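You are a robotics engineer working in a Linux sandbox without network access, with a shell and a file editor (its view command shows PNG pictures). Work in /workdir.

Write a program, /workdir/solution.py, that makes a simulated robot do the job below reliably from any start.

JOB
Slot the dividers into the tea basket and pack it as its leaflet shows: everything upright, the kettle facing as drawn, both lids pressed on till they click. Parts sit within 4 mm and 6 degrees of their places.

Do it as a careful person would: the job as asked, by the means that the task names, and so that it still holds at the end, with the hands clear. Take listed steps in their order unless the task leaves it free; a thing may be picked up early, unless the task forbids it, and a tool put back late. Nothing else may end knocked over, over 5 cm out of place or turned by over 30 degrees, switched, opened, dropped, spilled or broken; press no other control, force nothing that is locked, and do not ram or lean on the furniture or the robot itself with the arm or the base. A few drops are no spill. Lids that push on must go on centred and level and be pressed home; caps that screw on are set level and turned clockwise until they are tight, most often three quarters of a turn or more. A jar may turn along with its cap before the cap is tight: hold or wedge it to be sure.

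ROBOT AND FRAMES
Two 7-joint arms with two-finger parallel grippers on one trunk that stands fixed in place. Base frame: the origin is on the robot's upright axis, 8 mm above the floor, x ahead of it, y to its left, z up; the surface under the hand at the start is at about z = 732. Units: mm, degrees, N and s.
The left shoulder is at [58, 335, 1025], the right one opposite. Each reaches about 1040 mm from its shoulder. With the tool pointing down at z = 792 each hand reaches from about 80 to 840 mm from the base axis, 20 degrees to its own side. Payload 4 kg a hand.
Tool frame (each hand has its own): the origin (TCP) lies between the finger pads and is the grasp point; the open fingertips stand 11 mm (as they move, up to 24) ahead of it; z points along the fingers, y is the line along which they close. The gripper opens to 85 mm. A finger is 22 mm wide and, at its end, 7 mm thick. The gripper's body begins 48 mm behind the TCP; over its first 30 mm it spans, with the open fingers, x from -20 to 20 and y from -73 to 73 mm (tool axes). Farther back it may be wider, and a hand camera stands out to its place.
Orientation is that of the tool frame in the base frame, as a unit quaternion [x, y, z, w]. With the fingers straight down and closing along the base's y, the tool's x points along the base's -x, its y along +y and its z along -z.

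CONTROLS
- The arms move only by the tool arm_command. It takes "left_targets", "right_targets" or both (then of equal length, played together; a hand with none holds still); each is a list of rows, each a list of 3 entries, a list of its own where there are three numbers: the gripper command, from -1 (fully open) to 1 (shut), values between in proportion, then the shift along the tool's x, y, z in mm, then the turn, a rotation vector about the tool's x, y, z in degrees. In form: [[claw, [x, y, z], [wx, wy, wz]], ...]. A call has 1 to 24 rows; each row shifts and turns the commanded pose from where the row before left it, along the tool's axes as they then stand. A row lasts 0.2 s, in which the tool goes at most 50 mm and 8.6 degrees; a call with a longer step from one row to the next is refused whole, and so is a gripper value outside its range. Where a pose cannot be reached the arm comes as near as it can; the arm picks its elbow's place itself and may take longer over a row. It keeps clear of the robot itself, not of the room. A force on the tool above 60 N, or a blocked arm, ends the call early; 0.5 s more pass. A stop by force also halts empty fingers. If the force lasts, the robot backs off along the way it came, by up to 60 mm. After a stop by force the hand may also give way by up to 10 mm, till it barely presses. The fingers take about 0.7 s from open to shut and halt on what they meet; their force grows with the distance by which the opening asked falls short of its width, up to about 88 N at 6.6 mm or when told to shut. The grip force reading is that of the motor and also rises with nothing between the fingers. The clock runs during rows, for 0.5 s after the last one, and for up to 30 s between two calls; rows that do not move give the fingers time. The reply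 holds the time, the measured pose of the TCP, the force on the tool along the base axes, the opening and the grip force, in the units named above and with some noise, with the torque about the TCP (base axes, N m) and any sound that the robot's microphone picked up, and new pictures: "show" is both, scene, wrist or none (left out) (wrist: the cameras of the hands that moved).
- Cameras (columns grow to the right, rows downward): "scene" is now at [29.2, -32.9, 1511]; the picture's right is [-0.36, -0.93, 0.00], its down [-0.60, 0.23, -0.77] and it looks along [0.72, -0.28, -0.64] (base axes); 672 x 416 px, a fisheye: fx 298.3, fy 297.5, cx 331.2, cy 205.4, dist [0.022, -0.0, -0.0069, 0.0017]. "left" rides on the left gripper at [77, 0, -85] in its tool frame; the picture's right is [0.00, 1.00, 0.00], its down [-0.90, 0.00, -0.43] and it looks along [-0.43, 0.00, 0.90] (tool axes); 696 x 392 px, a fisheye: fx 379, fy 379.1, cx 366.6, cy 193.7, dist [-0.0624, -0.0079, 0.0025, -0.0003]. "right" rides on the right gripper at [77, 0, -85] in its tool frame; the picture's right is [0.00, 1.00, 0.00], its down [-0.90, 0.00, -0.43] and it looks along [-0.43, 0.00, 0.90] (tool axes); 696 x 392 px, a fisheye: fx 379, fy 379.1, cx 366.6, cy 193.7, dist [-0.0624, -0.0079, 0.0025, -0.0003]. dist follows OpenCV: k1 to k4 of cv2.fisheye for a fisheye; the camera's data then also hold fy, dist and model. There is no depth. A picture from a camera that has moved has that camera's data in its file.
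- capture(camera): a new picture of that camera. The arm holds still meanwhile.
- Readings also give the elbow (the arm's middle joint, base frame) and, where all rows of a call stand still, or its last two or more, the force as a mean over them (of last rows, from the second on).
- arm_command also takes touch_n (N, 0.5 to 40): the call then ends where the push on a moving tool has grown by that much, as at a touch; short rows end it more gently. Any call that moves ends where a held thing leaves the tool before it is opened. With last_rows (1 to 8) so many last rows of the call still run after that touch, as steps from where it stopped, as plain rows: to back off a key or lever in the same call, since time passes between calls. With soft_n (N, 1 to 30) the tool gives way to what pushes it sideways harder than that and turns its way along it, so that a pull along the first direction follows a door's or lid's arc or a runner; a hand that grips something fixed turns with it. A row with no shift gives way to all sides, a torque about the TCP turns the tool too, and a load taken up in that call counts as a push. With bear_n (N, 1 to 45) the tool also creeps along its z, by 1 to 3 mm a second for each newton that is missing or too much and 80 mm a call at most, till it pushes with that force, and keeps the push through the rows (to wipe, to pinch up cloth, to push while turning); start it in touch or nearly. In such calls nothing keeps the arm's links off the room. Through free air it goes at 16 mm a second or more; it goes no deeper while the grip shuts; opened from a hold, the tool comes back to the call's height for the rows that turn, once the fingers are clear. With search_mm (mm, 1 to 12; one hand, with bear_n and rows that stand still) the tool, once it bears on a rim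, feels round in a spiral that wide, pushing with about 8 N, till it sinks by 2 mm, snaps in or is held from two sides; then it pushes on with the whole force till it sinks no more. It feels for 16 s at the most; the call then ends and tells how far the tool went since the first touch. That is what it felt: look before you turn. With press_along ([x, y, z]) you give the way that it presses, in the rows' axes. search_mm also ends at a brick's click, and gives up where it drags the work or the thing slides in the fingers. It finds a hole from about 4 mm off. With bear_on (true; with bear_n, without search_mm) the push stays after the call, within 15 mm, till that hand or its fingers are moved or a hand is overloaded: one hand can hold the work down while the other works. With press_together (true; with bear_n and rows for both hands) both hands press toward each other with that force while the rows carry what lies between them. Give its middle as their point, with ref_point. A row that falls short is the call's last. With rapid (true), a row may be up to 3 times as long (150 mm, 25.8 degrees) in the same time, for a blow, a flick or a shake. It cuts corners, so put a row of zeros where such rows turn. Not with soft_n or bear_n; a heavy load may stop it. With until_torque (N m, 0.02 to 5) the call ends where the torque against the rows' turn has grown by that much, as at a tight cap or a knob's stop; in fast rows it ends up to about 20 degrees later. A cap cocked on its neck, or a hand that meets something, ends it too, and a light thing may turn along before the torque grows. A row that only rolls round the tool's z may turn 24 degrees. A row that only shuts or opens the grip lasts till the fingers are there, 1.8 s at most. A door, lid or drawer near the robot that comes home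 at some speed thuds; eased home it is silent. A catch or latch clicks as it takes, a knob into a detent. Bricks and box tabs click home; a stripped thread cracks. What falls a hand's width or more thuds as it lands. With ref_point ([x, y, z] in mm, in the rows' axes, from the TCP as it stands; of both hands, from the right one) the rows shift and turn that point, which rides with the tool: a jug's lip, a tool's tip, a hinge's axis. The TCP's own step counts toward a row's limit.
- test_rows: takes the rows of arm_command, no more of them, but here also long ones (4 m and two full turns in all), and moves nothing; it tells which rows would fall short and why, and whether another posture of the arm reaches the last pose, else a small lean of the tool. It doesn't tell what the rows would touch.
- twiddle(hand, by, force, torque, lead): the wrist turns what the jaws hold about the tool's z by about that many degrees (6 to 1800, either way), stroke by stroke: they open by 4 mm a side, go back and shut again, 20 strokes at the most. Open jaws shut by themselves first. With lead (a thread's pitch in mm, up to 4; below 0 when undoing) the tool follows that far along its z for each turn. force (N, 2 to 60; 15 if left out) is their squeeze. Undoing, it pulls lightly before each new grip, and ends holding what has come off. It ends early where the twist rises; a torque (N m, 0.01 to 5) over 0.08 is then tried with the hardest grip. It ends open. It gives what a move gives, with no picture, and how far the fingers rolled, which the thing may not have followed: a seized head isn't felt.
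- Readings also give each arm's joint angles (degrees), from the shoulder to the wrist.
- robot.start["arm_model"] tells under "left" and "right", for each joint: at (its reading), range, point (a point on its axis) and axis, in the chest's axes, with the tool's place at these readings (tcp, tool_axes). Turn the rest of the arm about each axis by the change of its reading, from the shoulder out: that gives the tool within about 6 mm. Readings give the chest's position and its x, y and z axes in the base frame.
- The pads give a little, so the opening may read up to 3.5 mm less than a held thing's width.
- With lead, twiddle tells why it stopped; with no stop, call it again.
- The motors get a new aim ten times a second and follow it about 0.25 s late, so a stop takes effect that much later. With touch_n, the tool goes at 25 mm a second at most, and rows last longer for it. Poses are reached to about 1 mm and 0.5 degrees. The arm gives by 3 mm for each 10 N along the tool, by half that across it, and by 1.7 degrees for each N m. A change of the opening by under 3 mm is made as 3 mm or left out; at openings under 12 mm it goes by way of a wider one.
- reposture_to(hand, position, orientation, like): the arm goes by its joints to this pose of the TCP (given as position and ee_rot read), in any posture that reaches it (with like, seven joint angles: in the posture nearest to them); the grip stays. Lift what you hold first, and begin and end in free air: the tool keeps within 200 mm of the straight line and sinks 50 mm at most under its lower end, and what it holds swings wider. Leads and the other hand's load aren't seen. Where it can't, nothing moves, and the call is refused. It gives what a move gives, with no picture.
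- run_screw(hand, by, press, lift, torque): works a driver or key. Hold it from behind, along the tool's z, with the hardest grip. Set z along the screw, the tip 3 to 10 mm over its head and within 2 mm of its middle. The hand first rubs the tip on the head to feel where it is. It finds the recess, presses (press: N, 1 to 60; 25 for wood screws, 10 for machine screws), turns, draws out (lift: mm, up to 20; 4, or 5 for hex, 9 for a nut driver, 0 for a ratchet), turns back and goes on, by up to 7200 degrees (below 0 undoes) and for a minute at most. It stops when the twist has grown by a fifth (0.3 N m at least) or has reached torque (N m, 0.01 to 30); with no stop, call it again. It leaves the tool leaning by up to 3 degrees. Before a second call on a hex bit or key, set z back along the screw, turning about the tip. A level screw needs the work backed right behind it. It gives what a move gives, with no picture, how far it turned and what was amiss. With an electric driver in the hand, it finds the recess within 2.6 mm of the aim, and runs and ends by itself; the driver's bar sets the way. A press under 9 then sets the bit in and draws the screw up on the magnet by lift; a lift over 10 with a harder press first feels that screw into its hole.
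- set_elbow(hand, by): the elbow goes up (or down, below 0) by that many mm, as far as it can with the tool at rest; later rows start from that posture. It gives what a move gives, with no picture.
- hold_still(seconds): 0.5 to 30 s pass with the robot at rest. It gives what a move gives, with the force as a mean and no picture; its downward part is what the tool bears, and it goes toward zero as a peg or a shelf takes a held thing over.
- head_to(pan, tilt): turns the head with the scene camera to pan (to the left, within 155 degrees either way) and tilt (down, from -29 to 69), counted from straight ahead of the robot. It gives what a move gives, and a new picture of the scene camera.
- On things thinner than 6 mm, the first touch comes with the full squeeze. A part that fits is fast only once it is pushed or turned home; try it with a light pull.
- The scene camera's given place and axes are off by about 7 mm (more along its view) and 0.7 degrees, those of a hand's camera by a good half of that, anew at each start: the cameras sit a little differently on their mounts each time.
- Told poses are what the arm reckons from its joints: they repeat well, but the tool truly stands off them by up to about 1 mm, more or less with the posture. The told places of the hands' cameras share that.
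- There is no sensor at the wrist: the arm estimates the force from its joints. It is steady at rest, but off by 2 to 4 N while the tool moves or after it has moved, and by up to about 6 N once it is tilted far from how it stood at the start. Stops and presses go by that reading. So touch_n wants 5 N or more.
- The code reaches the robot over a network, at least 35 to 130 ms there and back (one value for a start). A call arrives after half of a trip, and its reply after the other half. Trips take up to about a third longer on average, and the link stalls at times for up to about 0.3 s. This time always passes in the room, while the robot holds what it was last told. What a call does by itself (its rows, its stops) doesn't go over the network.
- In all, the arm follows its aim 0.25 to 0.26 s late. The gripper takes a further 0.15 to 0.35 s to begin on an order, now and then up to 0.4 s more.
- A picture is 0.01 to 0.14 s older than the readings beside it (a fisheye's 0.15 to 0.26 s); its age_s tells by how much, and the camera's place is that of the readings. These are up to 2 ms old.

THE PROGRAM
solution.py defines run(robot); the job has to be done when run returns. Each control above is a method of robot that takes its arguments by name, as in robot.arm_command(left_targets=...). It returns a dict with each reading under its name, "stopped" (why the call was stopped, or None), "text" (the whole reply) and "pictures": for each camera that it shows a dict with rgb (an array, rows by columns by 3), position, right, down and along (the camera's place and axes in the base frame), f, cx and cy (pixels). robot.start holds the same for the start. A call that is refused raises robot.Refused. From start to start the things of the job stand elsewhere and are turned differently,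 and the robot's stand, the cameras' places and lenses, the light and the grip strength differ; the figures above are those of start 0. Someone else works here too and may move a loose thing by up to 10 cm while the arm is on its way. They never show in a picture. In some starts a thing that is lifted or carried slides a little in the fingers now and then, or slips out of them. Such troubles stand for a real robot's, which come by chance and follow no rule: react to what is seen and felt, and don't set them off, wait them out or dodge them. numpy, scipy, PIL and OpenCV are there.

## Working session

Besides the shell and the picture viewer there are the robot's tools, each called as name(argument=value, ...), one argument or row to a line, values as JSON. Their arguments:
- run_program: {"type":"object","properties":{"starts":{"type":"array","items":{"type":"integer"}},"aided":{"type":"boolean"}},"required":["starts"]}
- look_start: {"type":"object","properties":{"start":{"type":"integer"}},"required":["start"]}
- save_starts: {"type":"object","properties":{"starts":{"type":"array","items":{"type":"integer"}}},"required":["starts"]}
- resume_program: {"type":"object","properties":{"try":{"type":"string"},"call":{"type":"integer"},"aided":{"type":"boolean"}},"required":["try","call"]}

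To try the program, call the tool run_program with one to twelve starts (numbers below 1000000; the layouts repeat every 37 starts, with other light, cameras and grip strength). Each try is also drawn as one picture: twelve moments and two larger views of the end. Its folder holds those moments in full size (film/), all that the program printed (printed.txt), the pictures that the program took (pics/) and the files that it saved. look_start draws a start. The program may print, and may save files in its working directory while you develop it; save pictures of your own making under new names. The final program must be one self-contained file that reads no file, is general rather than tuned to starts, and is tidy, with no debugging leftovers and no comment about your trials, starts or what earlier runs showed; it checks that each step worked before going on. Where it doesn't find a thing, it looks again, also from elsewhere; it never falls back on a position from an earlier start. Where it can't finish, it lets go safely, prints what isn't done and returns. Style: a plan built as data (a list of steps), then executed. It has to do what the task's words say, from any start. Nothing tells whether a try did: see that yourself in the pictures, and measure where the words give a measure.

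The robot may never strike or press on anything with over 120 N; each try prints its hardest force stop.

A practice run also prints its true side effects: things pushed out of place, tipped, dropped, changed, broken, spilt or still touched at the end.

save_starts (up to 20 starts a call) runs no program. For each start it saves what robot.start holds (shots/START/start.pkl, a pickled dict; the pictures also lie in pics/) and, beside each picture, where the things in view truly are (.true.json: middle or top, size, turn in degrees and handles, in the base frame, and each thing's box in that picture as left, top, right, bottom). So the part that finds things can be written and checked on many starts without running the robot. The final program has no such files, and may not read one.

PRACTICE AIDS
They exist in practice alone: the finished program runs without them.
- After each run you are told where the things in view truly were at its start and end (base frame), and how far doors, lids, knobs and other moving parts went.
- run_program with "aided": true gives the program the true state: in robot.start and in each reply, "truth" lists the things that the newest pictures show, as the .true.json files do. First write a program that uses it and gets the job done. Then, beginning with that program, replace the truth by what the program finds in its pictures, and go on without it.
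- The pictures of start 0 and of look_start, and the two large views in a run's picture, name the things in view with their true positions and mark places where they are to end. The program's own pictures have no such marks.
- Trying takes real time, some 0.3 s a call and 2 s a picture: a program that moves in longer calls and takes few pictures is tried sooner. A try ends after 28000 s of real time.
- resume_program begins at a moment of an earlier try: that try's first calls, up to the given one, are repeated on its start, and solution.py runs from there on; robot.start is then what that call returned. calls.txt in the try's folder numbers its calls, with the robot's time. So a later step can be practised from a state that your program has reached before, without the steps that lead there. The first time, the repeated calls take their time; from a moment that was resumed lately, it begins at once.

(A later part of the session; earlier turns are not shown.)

View /workdir/runs/027_start132/film.png

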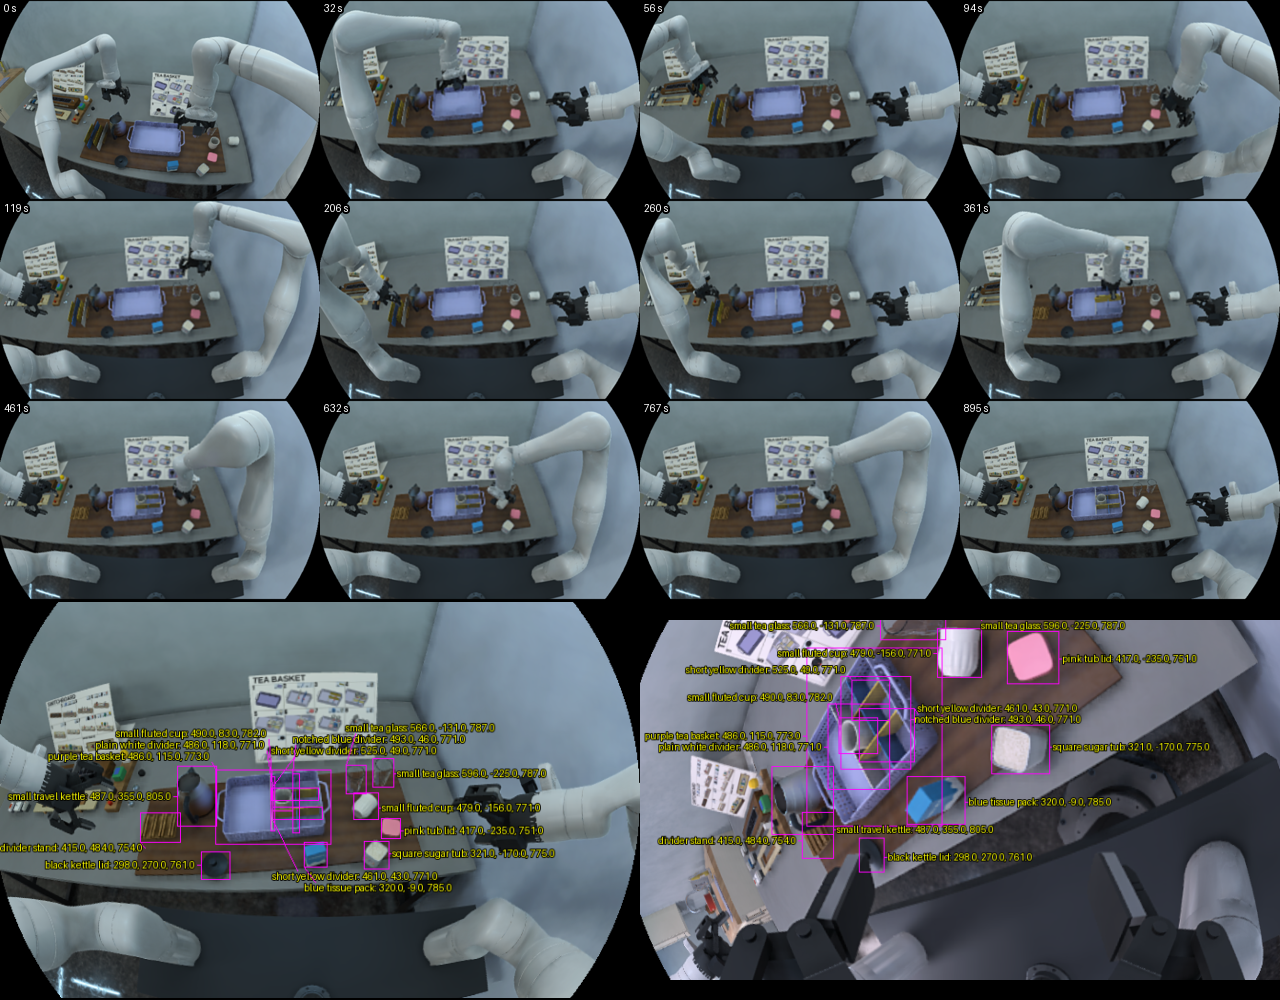

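```bash
cd /workdir/dev; cat sim.py all.sh; sed -n 1,400p src/25_parts.py
```

```text
"""offline kinematic run of the Packer on truth layouts: sim.py [-m seed] starts..."""
from dbg import *
setup(globals())
import traceback
def layout(start):
    T=[]
    for f in glob.glob('/workdir/shots/%d/pics/*.true.json'%start):
        d=json.load(open(f)); d=d if isinstance(d,list) else d.get('things',d)
        for t in d:
            if t['name'] in NAMES and not any(t['name']==u['name'] and np.linalg.norm(np.subtract(t['centre'],u['centre']))<5 for u in T): T.append(dict(t,kind=NAMES[t['name']]))
    return T
class Sim:
    class Refused(Exception): pass
    def __init__(s,start):
        s.start=pickle.load(open('/workdir/shots/%d/start.pkl'%start,'rb')); s.st={k:v for k,v in s.start.items() if k not in('pictures','arm_model')}; s.calls=s.rows=s.repost=0; s.room=999
    def bind(s,hands):
        s.H={h.name:h for h in hands}; s.cmd={h.name:h.pose for h in hands}
    def put(s,n,ang):
        h=s.H[n]; p=h.arm.forward(ang[None])[0][0]; s.st[n+'_joint angles']=ang; s.st[n+'_position']=p[:3,3]; s.st[n+'_ee_rot']=Rotation.from_matrix(p[:3,:3]).as_quat()
    def arm_command(s,touch_n=None,**k):
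        s.calls+=1
        for key,rows in k.items():
            n=key[:-8]; h=s.H[n]; ang=np.array(s.st[n+'_joint angles'])
            for c,d,w in rows:
                if np.linalg.norm(d)>50 or np.linalg.norm(w)>8.6: raise s.Refused('long row %.0f %.1f'%(np.linalg.norm(d),np.linalg.norm(w)))
            for c,d,w in rows:
                s.rows+=1; s.cmd[n]=s.cmd[n]@shift(*d)@turn(*w); s.st[n+'_finger_gap']=42.5*(1-c)
                if np.any(d) or np.any(w) or s.calls<4: ang=np.clip(h.arm.approach(ang[None],s.cmd[n],3)[0][0],*h.arm.limits.T)
            s.put(n,ang)
        return s.st
    def reposture_to(s,hand,position,orientation,like):
        s.repost+=1; s.put(hand,np.array(like)); return s.st
def poses_from(T,rng):
    k=[t for t in T if t['kind']=='basket'][0]; b=([t for t in T if t['kind']=='board']+[dict(centre=apply(shift(*k['centre'])@turn(z=k['yaw']),np.array([-15,-35,-33.5])),yaw=k['yaw'])])[0]; board=shift(*b['centre'])@shift(z=5)@turn(z=b['yaw']); z0=board[2,3]; L=[]; wall=595
    for t in T:
        k=KINDS[t['kind']]; c=np.array(t['centre'],float); u,v,_=apply(inv(board),c)
        if k is BOARD: continue
        if k is LEAFLET: p=shift(*c[:2],z0-10)@turn(z=t['yaw'])@shift(y=-96)
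        elif k is STAND: p=shift(*c[:2],z0)@turn(z=t['yaw']+90)
        elif t['tilt']<3: p=laid(k.shape,turn(z=t['yaw']),np.r_[c[:2],t['foot_top_z'][0] if k is not BASKET else z0])
        else:
            out=b['yaw']+(0 if u-430>abs(v)-160 else 90*np.sign(v))
            if t['tilt']>50:
                a=min((t['yaw']+90*i for i in range(4)),key=lambda a:abs((a-out+180)%360-180)) if t['tilt']>70 else out
                p=turn(z=a)@turn(y=t['tilt'])@turn(z=90*(k is TISSUES))
            else: p=turn(z=out)@turn(y=t['tilt'])@turn(z=t['yaw']-out)
            p=laid(k.shape,p,np.r_[c[:2],z0-10])
            wall=max(wall,apply(inv(board)@p,k.shape.corners)[:,0].max()+25)
        L.append((k,p))
    if not any(k is LEAFLET for k,p in L): L.append((LEAFLET,board@shift(165,235,-10)))
    if not any(k is STAND for k,p in L): L.append((STAND,board@shift(-362)@turn(z=90)))
    return board,wall,L
def simulate(start,seed=None,verbose=False):
    rng=np.random.default_rng(seed); board,wall,L=poses_from(layout(start),rng); R=Sim(start); P=Packer(R); R.bind(P.hands); room=P.room; S=P.surveyor; ev=[]
    def overview():
        p=dict(L); b=room.add(BASKET,p[BASKET]); room.add(BASKET_FLOOR,b.pose,b); bd=room.add(BOARD,board); room.add(TABLE,board,bd); room.add(LEAFLET,p[LEAFLET],bd); room.one(WALL).set(board@shift(wall),bd)
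    def calibrate(hand):
        v=[hand.look_at(middle(room.one(BASKET)),280,y*hand.side) for y in (180,90,10)]
        if not all(v): ev.append('CAL%d'%sum(map(bool,v)))
        return []
    def take_stock(views):
        if room.of(CUP): return
        if len(views)<8: ev.append('VIEWS%d'%len(views))
        for k,p in L:
            if k not in(BASKET,LEAFLET): room.add(k,p)
        for p in room.of(*PACKED):
            if tilt(p.pose)>1:
                n=len(S.look_round(middle(p),230))
                if n<3: ev.append('round%d'%n)
        if seed is not None:
            for p in rng.choice(np.array([p for p in room.of(*PACKED,BASKET,BASKET) if p.kind not in DIVIDERS and tilt(p.pose)<1]),3,replace=False):
                for _ in range(50):
                    a=rng.uniform(0,6.3); d=rng.uniform(40,100); q=shift(d*np.cos(a),d*np.sin(a))@p.pose; pts=apply(q,p.shape.cloud); uv=apply(inv(board),pts)
                    if room.gaps(pts,[p,*room.of(*SUPPORTS)]).min()>8 and (np.abs(uv[:,:2]).max(0)<(445,175)).all(): p.set(q); break
    S.overview=overview; S.calibrate=calibrate; S.take_stock=take_stock; S.find_furniture=lambda *a:None; S.review=lambda v:None
    pick,rec,adv=P.pick,P.recover,P.advance
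    def pick2(m):
        if verbose: print(m.part.kind.name,m.hand.name,'%.1f'%m.cost,ps(m.part.pose@m.grasp.pose),ps(m.goal@m.grasp.pose))
        if verbose and m.part.kind in DIVIDERS and difference(m.goal,m.part.pose)[0]<1: why(P,[s for s in PLAN if not P.done(s,NEAT)][0]); os._exit(0)
        if m.cost>9 or tilt(m.part.pose)>35: ev.append('%s:%s%.0f%s'%(m.part.kind.name[:8],m.hand.name[0],m.cost,'L'*int(tilt(m.goal)>35)+'U'*int(tilt(m.goal)<35<tilt(m.part.pose))))
        pick(m)
    def adv2(st):
        try: adv(st)
        except Trouble as e:
            ev.append('!!%s: %s'%(st.kind.name,e))
            if verbose: print(e); why(P,st); os._exit(0)
            if sum(x[:2]=='!!' for x in ev)>1: raise KeyboardInterrupt
            raise
    P.pick=pick2; P.advance=adv2; t0=time.time(); globals()['PK']=P
    try: P.work(PLAN); P.let_go()
    except Trouble as e: ev.append('FAIL %s'%e)
    except KeyboardInterrupt: ev.append('FAIL')
    print(start,'t%.0f rows%d rep%d'%(time.time()-t0,R.rows,R.repost),*ev,[k.name for k in room.missing()] or '',flush=True)
Hand.look=lambda s:True; Hand.grips=property(lambda s:True); Hand.press=lambda s:setattr(s,'clicked',True)
refit=refit_load=lambda *a,**k:True; fit=lambda b,*a,**k:(1,b.pose); match=lambda b,*a,**k:1-difference(b.pose,PK.room.one(BASKET).pose)[1]/360
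def explain(h,goal,n=14):
    room=h.room; cloud=h.cloud(); gaps=lambda poses: room.gaps(swept(poses,cloud),[h.load])
    e=gaps([h.pose,goal]); wanted=np.minimum(.7*e,e-4)
    print(h.name,ps(h.pose),h.angles.round(),'margin',h.margin(h.angles[None]),'->',ps(goal),[(round(s,1),p.round()) for s,p in h.postures(goal)][:2])
    hang=max(-(cloud@p[2,:3]).min() for p in(h.pose,goal)); R=list(h.routes(goal,room.skyline(h.pose[:3,3],goal[:3,3])+hang+25))
    for stops in R[::len(R)//n+1]:
        t=h.arm.track(stops); g=gaps(h.arm.forward(t)[0])
        print(' ',len(stops),['%s %.0f<%.0f'%(p.kind.name,x,w) for p,x,w in zip(room.parts,g,wanted) if x<w],h.arm.slack(t).min().round(),room.arm_room(h,t).min().round())
def why(P,st):
    room=P.room; part=[p for p in room.of(st.kind) if p.carrier is None or p.carrier.kind is BOARD][0]; g=P.goal(st); print('part',ps(part.pose),'goal',ps(g),[ps(h.home) for h in room.hands]); n=0
    for hold in (part.kind.side_grasps if part.fallen else part.kind.top_grasps):
        t=np.array([efforts(room,part,part.pose@s@hold.pose,hold.width) for s in alike(part.kind)]).min(0); l=np.array([efforts(room,part,g@s@hold.pose,hold.width) for s in alike(part.kind)]).min(0)
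        print(hold.pose[:3,3].round(),round(180-tilt(hold.pose)),'take',t,'%.1f'%min(tightness(room,part,part.pose@s@hold.pose,hold.width) for s in alike(part.kind)),'leave',l,'%.1f'%min(tightness(room,part,g@s@hold.pose,hold.width) for s in alike(part.kind)),flush=True)
_travel=Hand.travel
def travel2(s,goal):
    try: _travel(s,goal)
    except Trouble:
        if '-v' in sys.argv: print('basket',ps(s.room.one(BASKET).pose),'wall',ps(s.room.one(WALL).pose),[ps(h.home) for h in s.room.hands]); explain(s,goal,4); os._exit(0)
        raise
Hand.travel=travel2
if __name__=='__main__':
    a=sys.argv[1:]; seed=None; vb='-v' in a; a=[x for x in a if x!='-v']
    if a[0]=='-m': seed=int(a[1]); a=a[2:]
    for s in a: simulate(int(s),seed and seed*100+int(s),vb)
#!/bin/bash
export OMP_NUM_THREADS=1 OPENBLAS_NUM_THREADS=1
python sim.py "$@" 0 1 2 3 4 5 6 7 8 9 10 11 12 13 14 15 16 17 55 > o1.txt 2>&1 &
python sim.py "$@" $(seq 19 36) > o2.txt 2>&1; wait; cat o1.txt o2.txt | cut -c1-230
# ---------------------------------------------------------------- the gripper

DOWN = turn(y=180)
CAMERA = shift(77, 0, -85) @ turn(y=-25.5)
LIGHT, DARK = (1, 1, 1), (-1, -1, -1)


def fingertip(gap):
    """How far the fingertips stand ahead of the TCP at this opening."""
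    return np.sqrt(57.5 ** 2 - (gap / 2 - 5.7) ** 2) - 33


def facing(tool, point):
    """The tool's pose, turned about its camera just so far that the point is well in the picture."""
    camera = tool @ CAMERA
    sight = unit(apply(inv(camera), point))
    wanted = unit(np.r_[np.clip(sight[:2], (0.05, -0.45), (0.15, 0.45)), 1])
    return camera @ turn(*unit(np.cross(wanted, sight)) * np.degrees(np.arccos(wanted @ sight))) @ inv(CAMERA)


def finger_solids(gap):
    inner, tip = gap / 2, fingertip(gap)
    links = [(6, -80), (60 + gap / 7, -92), (60 + gap / 7, -66), (inner + 30, tip - 42),
             (inner + 12, tip - 37), (inner + 2, tip - 37)]
    finger = [box((-11, 11), (inner, inner + 7), (tip - 38, tip)),
              box((-7, 7), (inner + 7, inner + 12), (tip - 38, tip - 5)), apply(turn(z=90), plate(links, 36))]
    return [*finger, *(apply(turn(z=180), solid) for solid in finger), box((-24, 24), (-42, 42), (-105, -48))]


@functools.lru_cache(None)
def fingers(gap):
    """What of the gripper hides things from its own camera."""
    return Shape([Skin(solid) for solid in finger_solids(gap)], spacing=50)


@functools.lru_cache(None)
def gripper(gap):
    body = [lathe([(40, -150), (40, -100), (30, -82)], 12), lathe([(48, -230), (48, -145)], 12)]
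    cameras = [box((30, 78), (-48, 48), (-168, -138)), box((62, 98), (-22, 22), (-120, -81)),
               box((-54, -30), (-18, 18), (-130, -80))]
    return Shape([Skin(solid) for solid in finger_solids(gap) + body + cameras], spacing=50)


def pads(gap):
    inner, tip = gap / 2 - 0.1, fingertip(gap)
    return Shape([Skin(box((-10.9, 10.9), (side * (inner + a), side * (inner + b)), (tip - 37.9, tip - 4.2)), tint)
                  for side in (1, -1) for a, b, tint in ((0, 1.5, DARK), (1.5, 6.6, (0, 0, 0)))], spacing=2)


# ---------------------------------------------------------------- the things

# sink is how much deeper than the pose the fingertips go, unless they touch something.
Grasp = namedtuple("Grasp", "pose width cost sink", defaults=[0])

FLOOR = 4.0
STAND_FLOOR = 6.0
FIRM = 8
ROUND = 24


@dataclass(eq=False)
class Kind:
    name: str
    shape: Shape
    symmetry: int = 1           # turns about z that leave it alike
    squeeze: float = 0          # how far the pads are shut past its width
    top_grasps: tuple = ()
    side_grasps: tuple = ()
    rests: tuple = ()           # how it can lie when it has fallen over
    hue: tuple = None           # logarithms of its red and its blue over its green
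    hue_from: float = 0         # the height from which on it has that hue
    clarity: float = 0.65       # how well its outline usually matches a picture
    frail: bool = False         # whether a hard grip would crush it


def alike(kind):
    """The turns that leave a thing of this kind as it was."""
    return [turn(z=360 * i / kind.symmetry) for i in range(kind.symmetry)]


def grasps(points, width, yaws=(0,), pitches=(0, 15, 22, 30), cost=0, pitch_cost=0.2):
    """Grasps that lay the pads on these points, the first ones preferred, pitched either way from the thing's top."""
    pitches = dict.fromkeys(sign * pitch for pitch in pitches for sign in (1, -1))
    return [Grasp(shift(*point) @ turn(z=yaw) @ turn(y=180 + pitch) @ shift(z=10 - fingertip(width)), width,
                  cost + rank + abs(pitch) * pitch_cost)
            for rank, point in enumerate(points) for yaw in yaws for pitch in pitches]


def side_grasps(levels, width, yaws=(0,), offsets=(0,)):
    points = [(0, y, z) for z in levels for y in offsets]
    return grasps(points, width, yaws, (45, 55, 35, 65, 90, 78, 102, 115, 130), pitch_cost=0)


def rim_grasps(radius, z, slope, width):
    """Pinches of an open vessel's wall, on its two sides."""
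    return [Grasp(turn(z=side) @ shift(radius, 0, z) @ turn(y=-slope) @ hold.pose, width, hold.cost)
            for side in (0, 180) for hold in grasps([(0, 0, 0)], width, (90, -90))]


def divider(name, half, tint, hue, low_notches=(), high_notches=()):
    outline = [(-half, 3), (3 - half, 0)]
    for x in low_notches:
        outline += [(x - 1.8, 0), (x - 1.8, 22), (x + 1.8, 22), (x + 1.8, 0)]
    outline += [(half - 3, 0), (half, 3), (half, 43.8)]
    for x in high_notches:
        outline += [(x + 4, 43.8), (x + 1.8, 39), (x + 1.8, 22), (x - 1.8, 22), (x - 1.8, 39), (x - 4, 43.8)]
    outline += [(-half, 43.8)]
    holds = grasps([(x, 0, 32) for x in (56 - half, 40 - half, half - 56)], 3, pitches=(0, 15, 30, 45))
    pinches = grasps([(x, -21.9, 11) for x in (35, -35, half - 12, 12 - half)], 44, (0, 180), (0,))
    return Kind(name, Shape([Skin(plate(outline, 3.3), tint)]), 2, FIRM, holds,
                [pinch._replace(pose=turn(x=-90) @ pinch.pose, sink=10) for pinch in pinches], [turn(x=90)],
                hue, hue_from=30, clarity=0.5)


def basket_shape():
    purple = (-0.2, -0.8, 1)
    wall = np.array([rounded(139.6, 96.4, 9.7, 0), rounded(142.6, 99.4, 12.7, 0),
                     rounded(143, 100.1, 12.7, 52.2), rounded(140, 97.1, 9.7, 52.2)])
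    handle = tube([(143, -56.4, 48.4), (160.1, -43.8, 52.6), (163.5, -36.8, 52.6),
                   (163.5, 36.8, 52.6), (160.1, 43.8, 52.6), (143, 56.4, 48.4)], 2.9, (0, 0, 1))
    half = [box((140, 143), (-96, 96), (0, 52.5)), box((-139, 139), (97, 100), (0, 52.5)),
            handle[:2], handle[1:5], handle[4:]]
    return Shape([Skin(rings, purple, False) for rings in (wall, handle, apply(turn(z=180), handle))],
                 half + [apply(turn(z=180), solid) for solid in half], spacing=4)


def ribs_shape():
    """The slots that only the basket's end with the small cells has."""
    slots = [shift(68.5, 97), shift(68.5, -97) @ turn(z=180),
             shift(140, 32.7) @ turn(z=-90), shift(140, -32.7) @ turn(z=-90)]
    return Shape([Skin(apply(slot, box((2 * side, 4 * side), (-5, 0), (FLOOR, 42))))
                  for slot in slots for side in (1, -1)])


def cup_shape():
    body = lathe([(16.6, 0), (24.6, 10), (27.5, 22), (27.3, 36), (25.8, 56), (26.6, 66.1)])
    return Shape([Skin(body, LIGHT), Skin(lip(26.6, 66.1, 1.6), LIGHT)])


def glass_shape():
    body = lathe([(20.8, 0), (28.2, 84)])
    skins = [Skin(lathe([(15, 1.6), (20.8, 1.6), (28.3, 81)]), solid=False), Skin(lip(26.8, 84, 1.2), DARK, False)]
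    return Shape(skins, [body], clear=True, aside=Shape([Skin(body)]))


def kettle_shape():
    body = lathe([(49.7, 0), (51.9, 30), (51.2, 55), (47.5, 80), (42.3, 103), (36.8, 121)])
    path = [(-46.5, 107.8), (-68, 109.3), (-77.6, 107.3), (-84, 102.3), (-86, 95.3),
            (-86, 39.6), (-84, 32.6), (-77.6, 27.6), (-71, 25.6), (-57, 20.6)]
    handle = tube([(0, y, z) for y, z in path], 7.1, (1, 0, 0))
    spout = np.array([[(-0.2, 44, 88), (0.2, 44, 88), (0, 47, 88)], [(-16.2, 35, 119), (16.2, 35, 119), (0, 63.7, 119)]])
    return Shape([Skin(body), Skin(lip(36.8, 121, 1), LIGHT), Skin(handle, DARK, False), Skin(spout)],
                 [handle[:2], handle[1:5], handle[4:6], handle[5:9], handle[8:]], spacing=4)


def kettle_lid_shape():
    slate = (-1, -0.3, 0.3)
    return Shape([Skin(lathe([(38.4, 7.2), (38.4, 11.1), (17, 17.3)]), slate), Skin(lathe([(32, 0), (32, 7.2)]), slate),
                  Skin(lathe([(8, 17.3), (9.9, 27), (9.9, 31.1), (8.9, 32.1)], 24))])


def shut(vessel, lid, seat):
    """A vessel with its lid pressed on at this seat. From above it is taken by the lid."""
    skins = [*vessel.shape.skins, *(skin._replace(rings=apply(seat, skin.rings)) for skin in lid.shape.skins)]
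    holds = [hold._replace(pose=seat @ spin @ hold.pose)
             for hold in lid.top_grasps for spin in alike(lid)[:lid.symmetry // vessel.symmetry]]
    return replace(vessel, name="shut " + vessel.name, shape=Shape(skins, vessel.shape.extras), squeeze=lid.squeeze,
                   top_grasps=holds, hue=None)


BASKET = Kind("basket", basket_shape(), clarity=0.8)
RIBS = ribs_shape()
BOARD = Kind("board", Shape([Skin(box((-430, 430), (-160, 160), (-10, 0)), (1, -0.5, -0.5))], spacing=10))
TABLE = Kind("table", Shape([Skin(box((-2000, 2000), (-2000, 2000), (-100, -10)))], spacing=4000))
BASKET_FLOOR = Kind("basket floor", Shape([Skin(box((-140, 140), (-97, 97), (0, FLOOR)))], spacing=300))
SUPPORTS = (TABLE, BOARD, BASKET_FLOOR)
WALL = Kind("wall", Shape([Skin(plate([(0, -11), (1, -11), (1, -10), (0, -10)], 460), solid=False)],
                          [box((0, 300), (-1500, 1500), (-100, 1500))], clear=True, spacing=10))
LEAFLET = Kind("leaflet", Shape([Skin(apply(turn(x=-27), box((-210, 210), (0, 3), (1, 297))), LIGHT)], spacing=10))
TRUNK = Kind("robot's trunk", Shape([Skin(box((-200, 120), (-270, 270), (0, 1090)))], spacing=2000))
STAND = Kind("divider stand", Shape([Skin(box((-40, 40), (-63, 63), (0, 18)))]))
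WHITE = divider("white divider", 96.2, LIGHT, (-0.05, 0))
BLUE = divider("blue divider", 96.2, (-1, 0, 1), (-0.5, 0.35), high_notches=(32.7, -32.7))
YELLOW = divider("yellow divider", 70.2, (1, 1, -1), (0.1, -0.75), low_notches=(0,))
DIVIDERS = (WHITE, BLUE, YELLOW)
CUP = Kind("cup", cup_shape(), ROUND, 3.5, grasps([(0, 0, 58), (0, 0, 62)], 55), side_grasps((38, 46), 55),
           [turn(y=90)], (-0.1, 0.05))
GLASS = Kind("glass", glass_shape(), ROUND, 3.5, grasps([(0, 0, 72), (0, 0, 78)], 55),
             side_grasps((48, 58), 51) + grasps([(0, 0, 9)], 44, pitches=(95, 115), cost=4),
             [turn(y=85)], clarity=0.5)
TUB = Kind("sugar tub", Shape([Skin(squarish([(18, 6, 0), (22.2, 9.2, 1.5), (24.7, 11.4, 60.7)]), LIGHT)]), 4, 3.5,
           grasps([(0, 0, 57)], 49), side_grasps((34, 42), 47.5), [turn(y=87.7)], (-0.05, 0))
PINK_LID = Kind("pink lid", Shape([Skin(squarish([(27.7, 12.6, 0), (27.8, 12.6, 12.4)]), (1, -0.3, 0))]), 4, 4,
                grasps([(0, 0, 12.5), (0, 0, 15), (0, 0, 17)], 56, pitches=(0, 15, 22, 30, 38, 45)), hue=(0.35, 0.2))
TISSUES = Kind("tissue pack", Shape([Skin(box((-25.6, 25.6), (-13.9, 13.9), (0, 79.5)))]), 2, 1.3,
               grasps([(0, 0, 66), (0, 0, 74)], 28) + grasps([(0, 0, 70)], 52, (90,), cost=2),
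               side_grasps((44, 54), 52, (90,), (5, -5)) + side_grasps((44, 54), 28), [turn(x=90), turn(y=90)],
               (-0.8, 0.45), hue_from=62, frail=True)
KETTLE = Kind("kettle", kettle_shape(), 1, 12, rim_grasps(36, 111, 12, 5), clarity=0.55)
KETTLE_LID = Kind("kettle lid", kettle_lid_shape(), ROUND, 6, grasps([(0, 0, 29.5)], 19), hue=(-0.15, 0.15), clarity=0.34)
TUB_SEAT, KETTLE_SEAT = shift(z=52.4), shift(z=114)
SHUT_TUB, SHUT_KETTLE = shut(TUB, PINK_LID, TUB_SEAT), shut(KETTLE, KETTLE_LID, KETTLE_SEAT)


# ---------------------------------------------------------------- the plan

@dataclass(eq=False)
class Step:
    kind: Kind
    on: Kind
    place: np.ndarray
    makes: Kind = None          # for a lid: what it forms with its vessel once it has clicked


# Places are in the frame of what carries them. The basket's x points to its end with the small cells.
PLAN = [
    Step(WHITE, BASKET, shift(-4.5, 0, FLOOR) @ turn(z=90)),
    Step(BLUE, BASKET, shift(68.5, 0, FLOOR) @ turn(z=90)),
    Step(YELLOW, BASKET, shift(68.5, 32.7, FLOOR)),
    Step(YELLOW, BASKET, shift(68.5, -32.7, FLOOR)),
    Step(CUP, BASKET, shift(32, 0, FLOOR)),
    Step(CUP, BASKET, shift(105, 0, FLOOR)),
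    Step(TUB, BASKET, shift(32, -65.6, FLOOR)),
    Step(PINK_LID, TUB, TUB_SEAT, makes=SHUT_TUB),
    Step(SHUT_TUB, BASKET, shift(32, -65.6, FLOOR)),
    Step(TISSUES, BASKET, shift(105, -65.6, FLOOR)),
    Step(GLASS, BASKET, shift(32, 65.6, FLOOR)),
    Step(GLASS, BASKET, shift(105, 65.6, FLOOR)),
    Step(KETTLE, BASKET, shift(-73, 15, FLOOR)),
    Step(KETTLE_LID, KETTLE, KETTLE_SEAT, makes=SHUT_KETTLE),
    Step(SHUT_KETTLE, BASKET, shift(-73, 15, FLOOR)),
]
PACKED = list(dict.fromkeys(step.kind for step in PLAN))
```

```bash
cd /workdir/dev; cat src/42_room.py src/45_hand.py
```

```text
# ---------------------------------------------------------------- the room

FAR = 25.0
CLOSEST_WALL = shift(y=-510, z=750) @ turn(z=-90)


class Part:
    """A thing in the room, found at origin. It rides with its carrier, if it has one."""

    def __init__(self, kind, pose, carrier=None):
        self.kind, self.shape, self.origin = kind, kind.shape, pose
        self.set(pose, carrier)

    def set(self, pose, carrier=None):
        self.carrier = carrier
        self.local = pose if carrier is None else inv(carrier.pose) @ pose

    @property
    def pose(self):
        return self.local if self.carrier is None else self.carrier.pose @ self.local

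    @property
    def fallen(self):
        return tilt(self.pose) > 35


class Room:
    """What is known to be where, and how many parts of each kind there should be."""

    def __init__(self):
        self.parts, self.hands = [Part(TRUNK, np.eye(4)), Part(WALL, CLOSEST_WALL)], []
        self.expected = Counter(step.kind for step in PLAN) - Counter(step.makes for step in PLAN)

    def add(self, kind, pose, carrier=None):
        self.parts.append(Part(kind, pose, carrier))
        return self.parts[-1]

    def of(self, *kinds):
        return [part for part in self.parts if part.kind in kinds]

    def one(self, kind):
        if not self.of(kind):
            raise Trouble(f"the {kind.name} is not to be seen")
        return self.of(kind)[0]

    def missing(self):
        return [kind for kind in PACKED if len(self.of(kind)) < self.expected[kind]]

    def join(self, step):
        """From now on treat this step's lid and its vessel as one part."""
        vessel = self.one(step.on)
        self.parts = [part for part in self.parts if part.kind not in (step.kind, step.on)]
        self.expected.update({step.kind: -1, step.on: -1, step.makes: 1})
        return self.add(step.makes, vessel.pose, vessel.carrier)

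    def screening(self, *left_out):
        """The things at rest that may hide others."""
        left_out = [*left_out, *self.of(*SUPPORTS, WALL, TRUNK)]
        return [part for part in self.parts if part not in left_out and part.carrier not in self.hands]

    def skyline(self, start, end):
        """The top of the loose things that stand, or may have been moved, under the way between two points."""
        way = np.linspace(start[:2], end[:2], 20)
        loose = [part for part in self.screening() if part.kind in (BASKET, *PACKED) and part.carrier is None]
        return max((heights(part)[1] for part in loose
                    if np.linalg.norm(way - middle(part)[:2], axis=1).min() < part.shape.radius + 150), default=0)

    def ground(self, point):
        """The height of the surface under a point."""
        below = [part for part in self.of(*SUPPORTS)
                 if (np.abs(apply(inv(part.pose), point)[:2]) < part.shape.corners.max(0)[:2]).all()]
        return max(heights(part)[1] for part in below)

    def gaps(self, points, left_out=()):
        """The distance of a set of points from each thing, up to FAR."""
        gaps, low, high = np.full(len(self.parts), FAR), points.min(0), points.max(0)
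        for i, part in enumerate(self.parts):
            corners = apply(part.pose, part.shape.corners)
            start, end = corners.min(0) - FAR, corners.max(0) + FAR
            if part not in left_out and (start < high).all() and (end > low).all():
                near = points[points[:, 2] < end[2]]
                near = near[((near > start) & (near < end)).all(1)]
                gaps[i] = part.shape.distance(apply(inv(part.pose), near)).min(initial=FAR)
        return gaps

    def arm_room(self, hand, angles):
        """How far each posture keeps the arm off the wall, the leaflet, the trunk and the other, parked arm."""
        points = hand.arm.skeleton(angles)
        room = np.linalg.norm(points[:, :, None] - hand.other.at_rest, axis=3).min((1, 2)) - 170
        for part in self.of(WALL, LEAFLET, TRUNK):
            distances = part.shape.distance(apply(inv(part.pose), points[:, :4]))
            room = np.minimum(room, (distances - [90, 60, 68, 50]).min(1))
        return room


# ---------------------------------------------------------------- motion

HOVER = 60
DRIFT = 10                      # how far the elbow may stray from its reckoned way in one row
LIGHT_GRIP = 1.8
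LIGHT_SQUEEZES = (0.5, 0.7, 0.7, 0.8, 0.8, 0.9, 0.9, 1, 1, 1, 1.1, 1.1)
HARDEST_PRESS = 49


class Hand:
    """One arm with its gripper and camera. Its setbacks are the poses at which something went wrong."""

    def __init__(self, robot, name, room):
        start = robot.start
        chest = shift(*start["chest position"])
        chest[:3, :3] = np.transpose(start["chest axes"])
        self.robot, self.name, self.room = robot, name, room
        self.side = 1 if name == "left" else -1
        self.arm = Arm(start["arm_model"][name], chest)
        self.home = self.lookout = shift(370, 335 * self.side, 1070) @ turn(z=70 * self.side) @ DOWN
        self.mount, self.claw, self.parked = np.eye(4), -1.0, False
        self.grasp, self.clicked, self.aim, self.setbacks = None, False, None, []
        self.read(start)
        self.at_rest = self.arm.skeleton(self.angles[None])[0]
        room.hands.append(self)

    def read(self, reply):
        self.pose = shift(*reply[self.name + "_position"])
        self.pose[:3, :3] = Rotation.from_quat(reply[self.name + "_ee_rot"]).as_matrix()
        self.angles = np.array(reply[self.name + "_joint angles"])
        self.gap = float(np.clip(reply[self.name + "_finger_gap"], 0, 85.4))
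        self.force = np.array(reply[self.name + "_wrist_force"])
        self.grip = reply[self.name + "_finger_force"]
        self.clicked |= "snap" in str(reply.get("heard"))
        return reply

    @property
    def other(self):
        return next(hand for hand in self.room.hands if hand is not self)

    @property
    def load(self):
        return next((part for part in self.room.parts if part.carrier is self), None)

    @property
    def grips(self):
        return self.grip > 0.8 and self.gap > 1.6

    @contextlib.contextmanager
    def noting_setbacks(self):
        try:
            yield
        except Trouble:
            self.setbacks.append(self.aim)
            raise

    def cloud(self):
        """Points all over the gripper and its load, in the tool's frame."""
        cloud, load = gripper(round(self.gap)).cloud, self.load
        return np.vstack([cloud, apply(load.local, load.shape.cloud)]) if load else cloud

    def order(self, control, **arguments):
        """Use one of the robot's controls; returns why it was stopped, if it was."""
        try:
            return self.read(getattr(self.robot, control)(**arguments))["stopped"]
        except self.robot.Refused as refusal:
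            raise Trouble(f"the {self.name} arm refuses: {refusal}") from refusal

    def rows(self, rows, **options):
        return self.order("arm_command", **{self.name + "_targets": rows}, **options)

    def rest(self, count=1, **options):
        return self.rows([[self.claw, [0, 0, 0], [0, 0, 0]]] * count, **options)

    def set_gap(self, gap):
        self.claw = float(np.clip(1 - gap / 42.5, -1, 1))
        self.rest()

    def close_on(self, kind, width):
        """Shut the fingers on a thing; on a frail one by degrees, each time anew, till they just hold it."""
        for squeeze in LIGHT_SQUEEZES if kind.frail else ():
            self.set_gap(width - squeeze)
            self.rest(2)
            if self.grip > LIGHT_GRIP:
                return
            self.set_gap(width + 5)
        self.set_gap(width - kind.squeeze)
        self.rest(2)

    def look(self):
        self.rest()
        view = View(self.robot.capture(camera=self.name)["pictures"][self.name], self.mount,
                    [Body(fingers(round(self.gap)), self.pose)])
        view.gap = self.gap
        if self.load:
            view.screens.append(Body(self.load.shape, self.load.pose))
        return view

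    def play(self, path, **options):
        """Go through closely spaced poses; returns why the arm stopped early, if it did."""
        for first in range(0, len(path), 24):
            poses = np.array([self.pose, *path[first:first + 24]])
            steps = inv(poses[:-1]) @ poses[1:]
            stopped = self.rows([[self.claw, step[:3, 3].tolist(), rotation_vector(step).tolist()] for step in steps],
                                **options)
            if stopped:
                return stopped
        return None

    def margin(self, angles):
        """Above zero where a posture keeps off the joints' ends, the room and the other arm."""
        return np.minimum(self.arm.slack(angles), self.room.arm_room(self, angles) / 3)

    def postures(self, pose):
        """The postures in which the arm can take a pose, as (how awkward it is, joint angles)."""
        postures = self.arm.postures(pose)
        margins = self.margin(postures) if len(postures) else []
        return [(12 / margin + rank / 3, postures[rank]) for rank, margin in enumerate(margins) if margin > 1.5]

    def postures_near(self, pose, angles, limit=np.inf):
        """The postures for a pose that differ from these angles by less than limit, the best first."""
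        rated = [(strain, np.abs(posture - angles).max(), posture) for strain, posture in self.postures(pose)]
        return [posture for _, change, posture in sorted(rated, key=lambda r: r[0] + r[1] / 40) if change < limit]

    def strain(self, *poses):
        """How awkward the worst of these poses is for the arm; infinite if it can't be taken."""
        worst = 0
        for pose in poses:
            if worst < np.inf:
                worst = max(worst, min((strain for strain, _ in self.postures(pose)), default=np.inf))
        return worst

    def raised(self, angles, z):
        """A like posture with the tool at least this high, drawn toward the shoulder as far as its reach demands."""
        pose = self.arm.forward(angles[None])[0][0]
        inward = unit((self.arm.shoulder - pose[:3, 3])[:2])
        poses = [shift(*inward * distance) @ at_height(pose, z) for distance in range(0, 200, 30) if z > pose[2, 3] + 6]
        return next((posture for pose in poses for posture in self.postures_near(pose, angles, 70)), angles)

    def routes(self, goal, lowest):
        """The stops of ways to a pose, as postures: first those that cross above the height lowest."""
        low = min(self.pose[2, 3], goal[2, 3])
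        tiers = max(low, lowest) + np.array([0, 25, 60, 110, 180]), np.arange(low, lowest, 40)[::-1]
        hub = self.arm.postures(shift(450, 200 * self.side, 1050) @ DOWN)[0]
        ends = self.postures_near(goal, self.angles)[:3]
        for levels, by_hub in itertools.product(tiers, (False, True)):
            for end, z in itertools.product(ends, levels):
                up, over = self.raised(self.angles, z), self.raised(end, z)
                turning = [np.r_[hub[:6], stop[6]] for stop in (up, over) if by_hub]
                yield [self.angles, up, *turning, over, end]

    def way_to(self, goal):
        """The postures, one for each row, of the first route to a pose that is clear."""
        cloud = self.cloud()

        def gaps(poses):
            return self.room.gaps(swept(poses, cloud), [self.load])

        ends = gaps([self.pose, goal])
        wanted = np.minimum(ends ** 2 / 36, ends - 3)
        hang = max(-(cloud @ pose[2, :3]).min() for pose in (self.pose, goal))
        across = np.linalg.norm((goal - self.pose)[:2, 3]) > 30
        lowest = self.room.skyline(self.pose[:3, 3], goal[:3, 3]) + hang + 25 if across else 0
        for stops in self.routes(goal, lowest):
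            track = self.arm.track(stops)
            margins = self.margin(track)
            if margins.min() > min(margins[0], 1) - 1 and (gaps(self.arm.forward(track)[0]) > wanted).all():
                return track[2::2]
        raise Trouble(f"the {self.name} hand finds no clear way")

    def keeps_to(self, track, path):
        """For how many rows the arm, which picks its elbow's place itself, can be trusted to stay on a track."""
        angles = self.angles[None]
        for row, (planned, pose, least) in enumerate(zip(track, path, np.minimum(self.margin(track), 8) - 3)):
            before, (angles, miss) = angles, self.arm.approach(angles, pose, 3)
            strays = np.abs(angles - before).max() > 28 or np.abs(angles - planned).max() > 70 or miss[0] > 3
            if strays or self.margin(angles)[0] < least or self.room.arm_room(self, angles)[0] < DRIFT * (row - 2):
                return row
        return len(track)

    def swing_elbow(self, angles):
        quaternion = Rotation.from_matrix(self.pose[:3, :3]).as_quat()
        self.order("reposture_to", hand=self.name, position=self.pose[:3, 3].tolist(),
                   orientation=quaternion.tolist(), like=angles.tolist())

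    def go(self, goal, precise=True):
        """Travel to a pose, with the other arm out of the way."""
        if not self.other.parked:
            self.other.park()
        self.parked = False
        self.travel(goal)
        if precise:
            self.settle(goal)

    def travel(self, goal):
        easier = self.postures_near(self.pose, self.angles, 100)
        if easier and self.margin(self.angles[None])[0] < 0:
            self.swing_elbow(easier[0])
        track = self.way_to(goal)
        path = [*self.arm.forward(track)[0][:-1], goal]
        while path:
            count = max(self.keeps_to(track, path), 1)
            stopped = self.play(path[:count])
            if stopped:
                raise Trouble(f"the {self.name} hand was stopped: {stopped}")
            planned, track, path = track[count - 1], track[count:], path[count:]
            if path and not self.keeps_to(track, path[:1]):
                self.swing_elbow(planned)

    def look_at(self, point, distance, yaw, pitch=22):
        """A picture of a point; the hand leans toward its shoulder if it can't get there otherwise."""
        hinge = unit(np.cross([0, 0, 1], self.arm.shoulder - point))
        for lean, farther in itertools.product((0, 12, 24, 36), (0, 50)):
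            pose = (shift(*point) @ turn(*lean * hinge) @ turn(z=yaw) @ turn(y=180 - pitch)
                    @ shift(z=-distance - farther) @ inv(CAMERA))
            if self.strain(pose) < 4 and self.room.gaps(apply(pose, self.cloud()), [self.load]).min() > 20:
                self.go(pose, precise=False)
                return self.look()
        return None

    def choose_home(self, work):
        """Park from now on well away from this point but watching it, in a way that is easy for the arm."""
        def cost(home):
            lookout = facing(home, work)
            nearness = 380 - np.linalg.norm(lookout[:2, 3] - work[:2])
            return self.strain(home, lookout) + max(nearness, 0) / 60 + max(-nearness, 0) / 300

        self.home = min((shift(x, y * self.side, 1070) @ turn(z=yaw * self.side) @ DOWN
                         for x in (370, 310, 250, 200) for y in (335, 395, 455) for yaw in (200, 230, 260)), key=cost)
        self.lookout, self.parked = facing(self.home, work), False

    def park(self):
        self.travel(self.home if self.load else self.lookout)
        self.stay()

    def stay(self):
        """Let the other arm work around this one as it stands."""
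        self.parked, self.at_rest = True, self.arm.skeleton(self.angles[None])[0]

    def settle(self, goal):
        """Make up for what a move has left."""
        for _ in range(2):
            distance, angle = difference(self.pose, goal)
            if distance > 0.6 or angle > 0.3:
                self.play(between(self.pose, goal))

    def slide(self, goal, touch=None):
        """Move straight to a pose nearby; returns why the hand stopped short, if it did."""
        step = max(difference(self.pose, goal)[0] / 23, 4 if touch else 20)
        return self.play(between(self.pose, goal, step), **({"touch_n": touch} if touch else {}))

    def back_out(self):
        """Draw the empty fingers back and open them, even if the robot halts as the thing stays behind."""
        goal = self.pose @ shift(z=-HOVER)
        if "left the tool" in str(self.slide(goal)):
            self.slide(goal)
        self.set_gap(85)

    def withdraw(self):
        """Back away from the work: upward with a load, else along the opened fingers."""
        low = self.pose[2, 3] < self.home[2, 3] - 90
        if self.load and low:
            self.slide(shift(z=HOVER) @ self.pose)
        elif low:
            self.set_gap(self.gap + 8)
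            self.back_out()
        elif not self.load:
            self.set_gap(85)

    def press(self):
        """Push straight down, step by step, till something clicks or the push is spent; then ease off."""
        start, pushed = self.pose, np.zeros(6)
        for _ in range(20):
            way = (self.pose - start)[:3, 3]
            if self.clicked or self.force[2] > HARDEST_PRESS or way[2] < -7:
                break
            step = np.r_[np.r_[-0.8 * way[:2], -2.5] @ self.pose[:3, :3], rotation_vector(inv(self.pose) @ start) / 2]
            if self.rows([[self.claw, step[:3].tolist(), step[3:].tolist()]]):
                return
            pushed += step
        back = (np.r_[(self.pose - start)[:3, 3] @ self.pose[:3, :3], 0, 0, 0] - pushed) / 4
        self.rows([[self.claw, back[:3].tolist(), back[3:].tolist()]] * 4)
```

save_starts(
  starts=[132],
)

```text
shots/132: start.pkl, pics/000_scene.true.json, pics/000_right.true.json, pics/000_left.true.json
```

```bash
cd /workdir/dev; export OMP_NUM_THREADS=1; timeout 500 python sim.py -v 132 | cut -c1-200
```

```text
white divider left 2.8 (380.0 427.8 797.3 y-174.0 t180.0) (446.5 111.3 795.3 y-174.0 t180.0)
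blue divider left 1.7 (453.0 504.2 797.3 y6.0 t180.0) (534.1 47.1 795.3 y6.0 t180.0)
yellow divider left 2.8 (440.0 536.2 797.3 y6.0 t180.0) (529.8 16.3 795.3 y-84.0 t180.0)
yellow divider left 3.0 (446.0 469.2 797.3 y6.0 t180.0) (464.8 9.4 795.3 y-84.0 t180.0)
cup right 3.6 (497.0 -235.0 817.2 y6.0 t180.0) (490.3 79.2 821.2 y6.0 t180.0)
cup right 2.2 (542.1 -379.8 772.7 y94.0 t167.0) (459.9 -139.9 783.2 y141.0 t168.0)
cup right 1.7 (463.2 -142.6 783.2 y141.0 t168.0) (421.3 -126.9 783.2 y141.0 t168.0)
cup right 6.0 (424.2 -129.3 781.6 y141.0 t145.0) (505.7 -247.1 788.9 y126.0 t125.0)
cup right 3.0 (510.6 -253.8 817.2 y51.0 t180.0) (498.0 6.6 821.2 y96.0 t180.0)
sugar tub right 5.5 (321.0 -170.0 813.3 y48.0 t180.0) (425.1 72.3 817.3 y6.0 t180.0)
pink lid right 6.5 (417.0 -235.0 770.0 y-12.0 t180.0) (425.1 72.3 826.4 y6.0 t180.0)
tissue pack left 2.1 (320.0 -9.0 824.9 y-73.0 t180.0) (432.7 -0.3 828.9 y-84.0 t180.0)
glass right 2.0 (596.0 -225.0 827.2 y6.0 t180.0) (555.6 86.0 831.2 y6.0 t180.0)
glass right 1.7 (566.0 -131.0 827.2 y47.0 t180.0) (563.2 13.4 831.2 y51.0 t180.0)
kettle left 0.9 (498.1 389.4 870.1 y6.0 t168.0) (490.8 218.0 874.1 y6.0 t168.0)
kettle lid left 5.4 (301.7 269.4 788.4 y-10.0 t165.0) (498.0 184.6 906.4 y-9.0 t165.0)
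132 t57 rows1599 rep17 cup:r2L cup:r2L cup:r6U 
```

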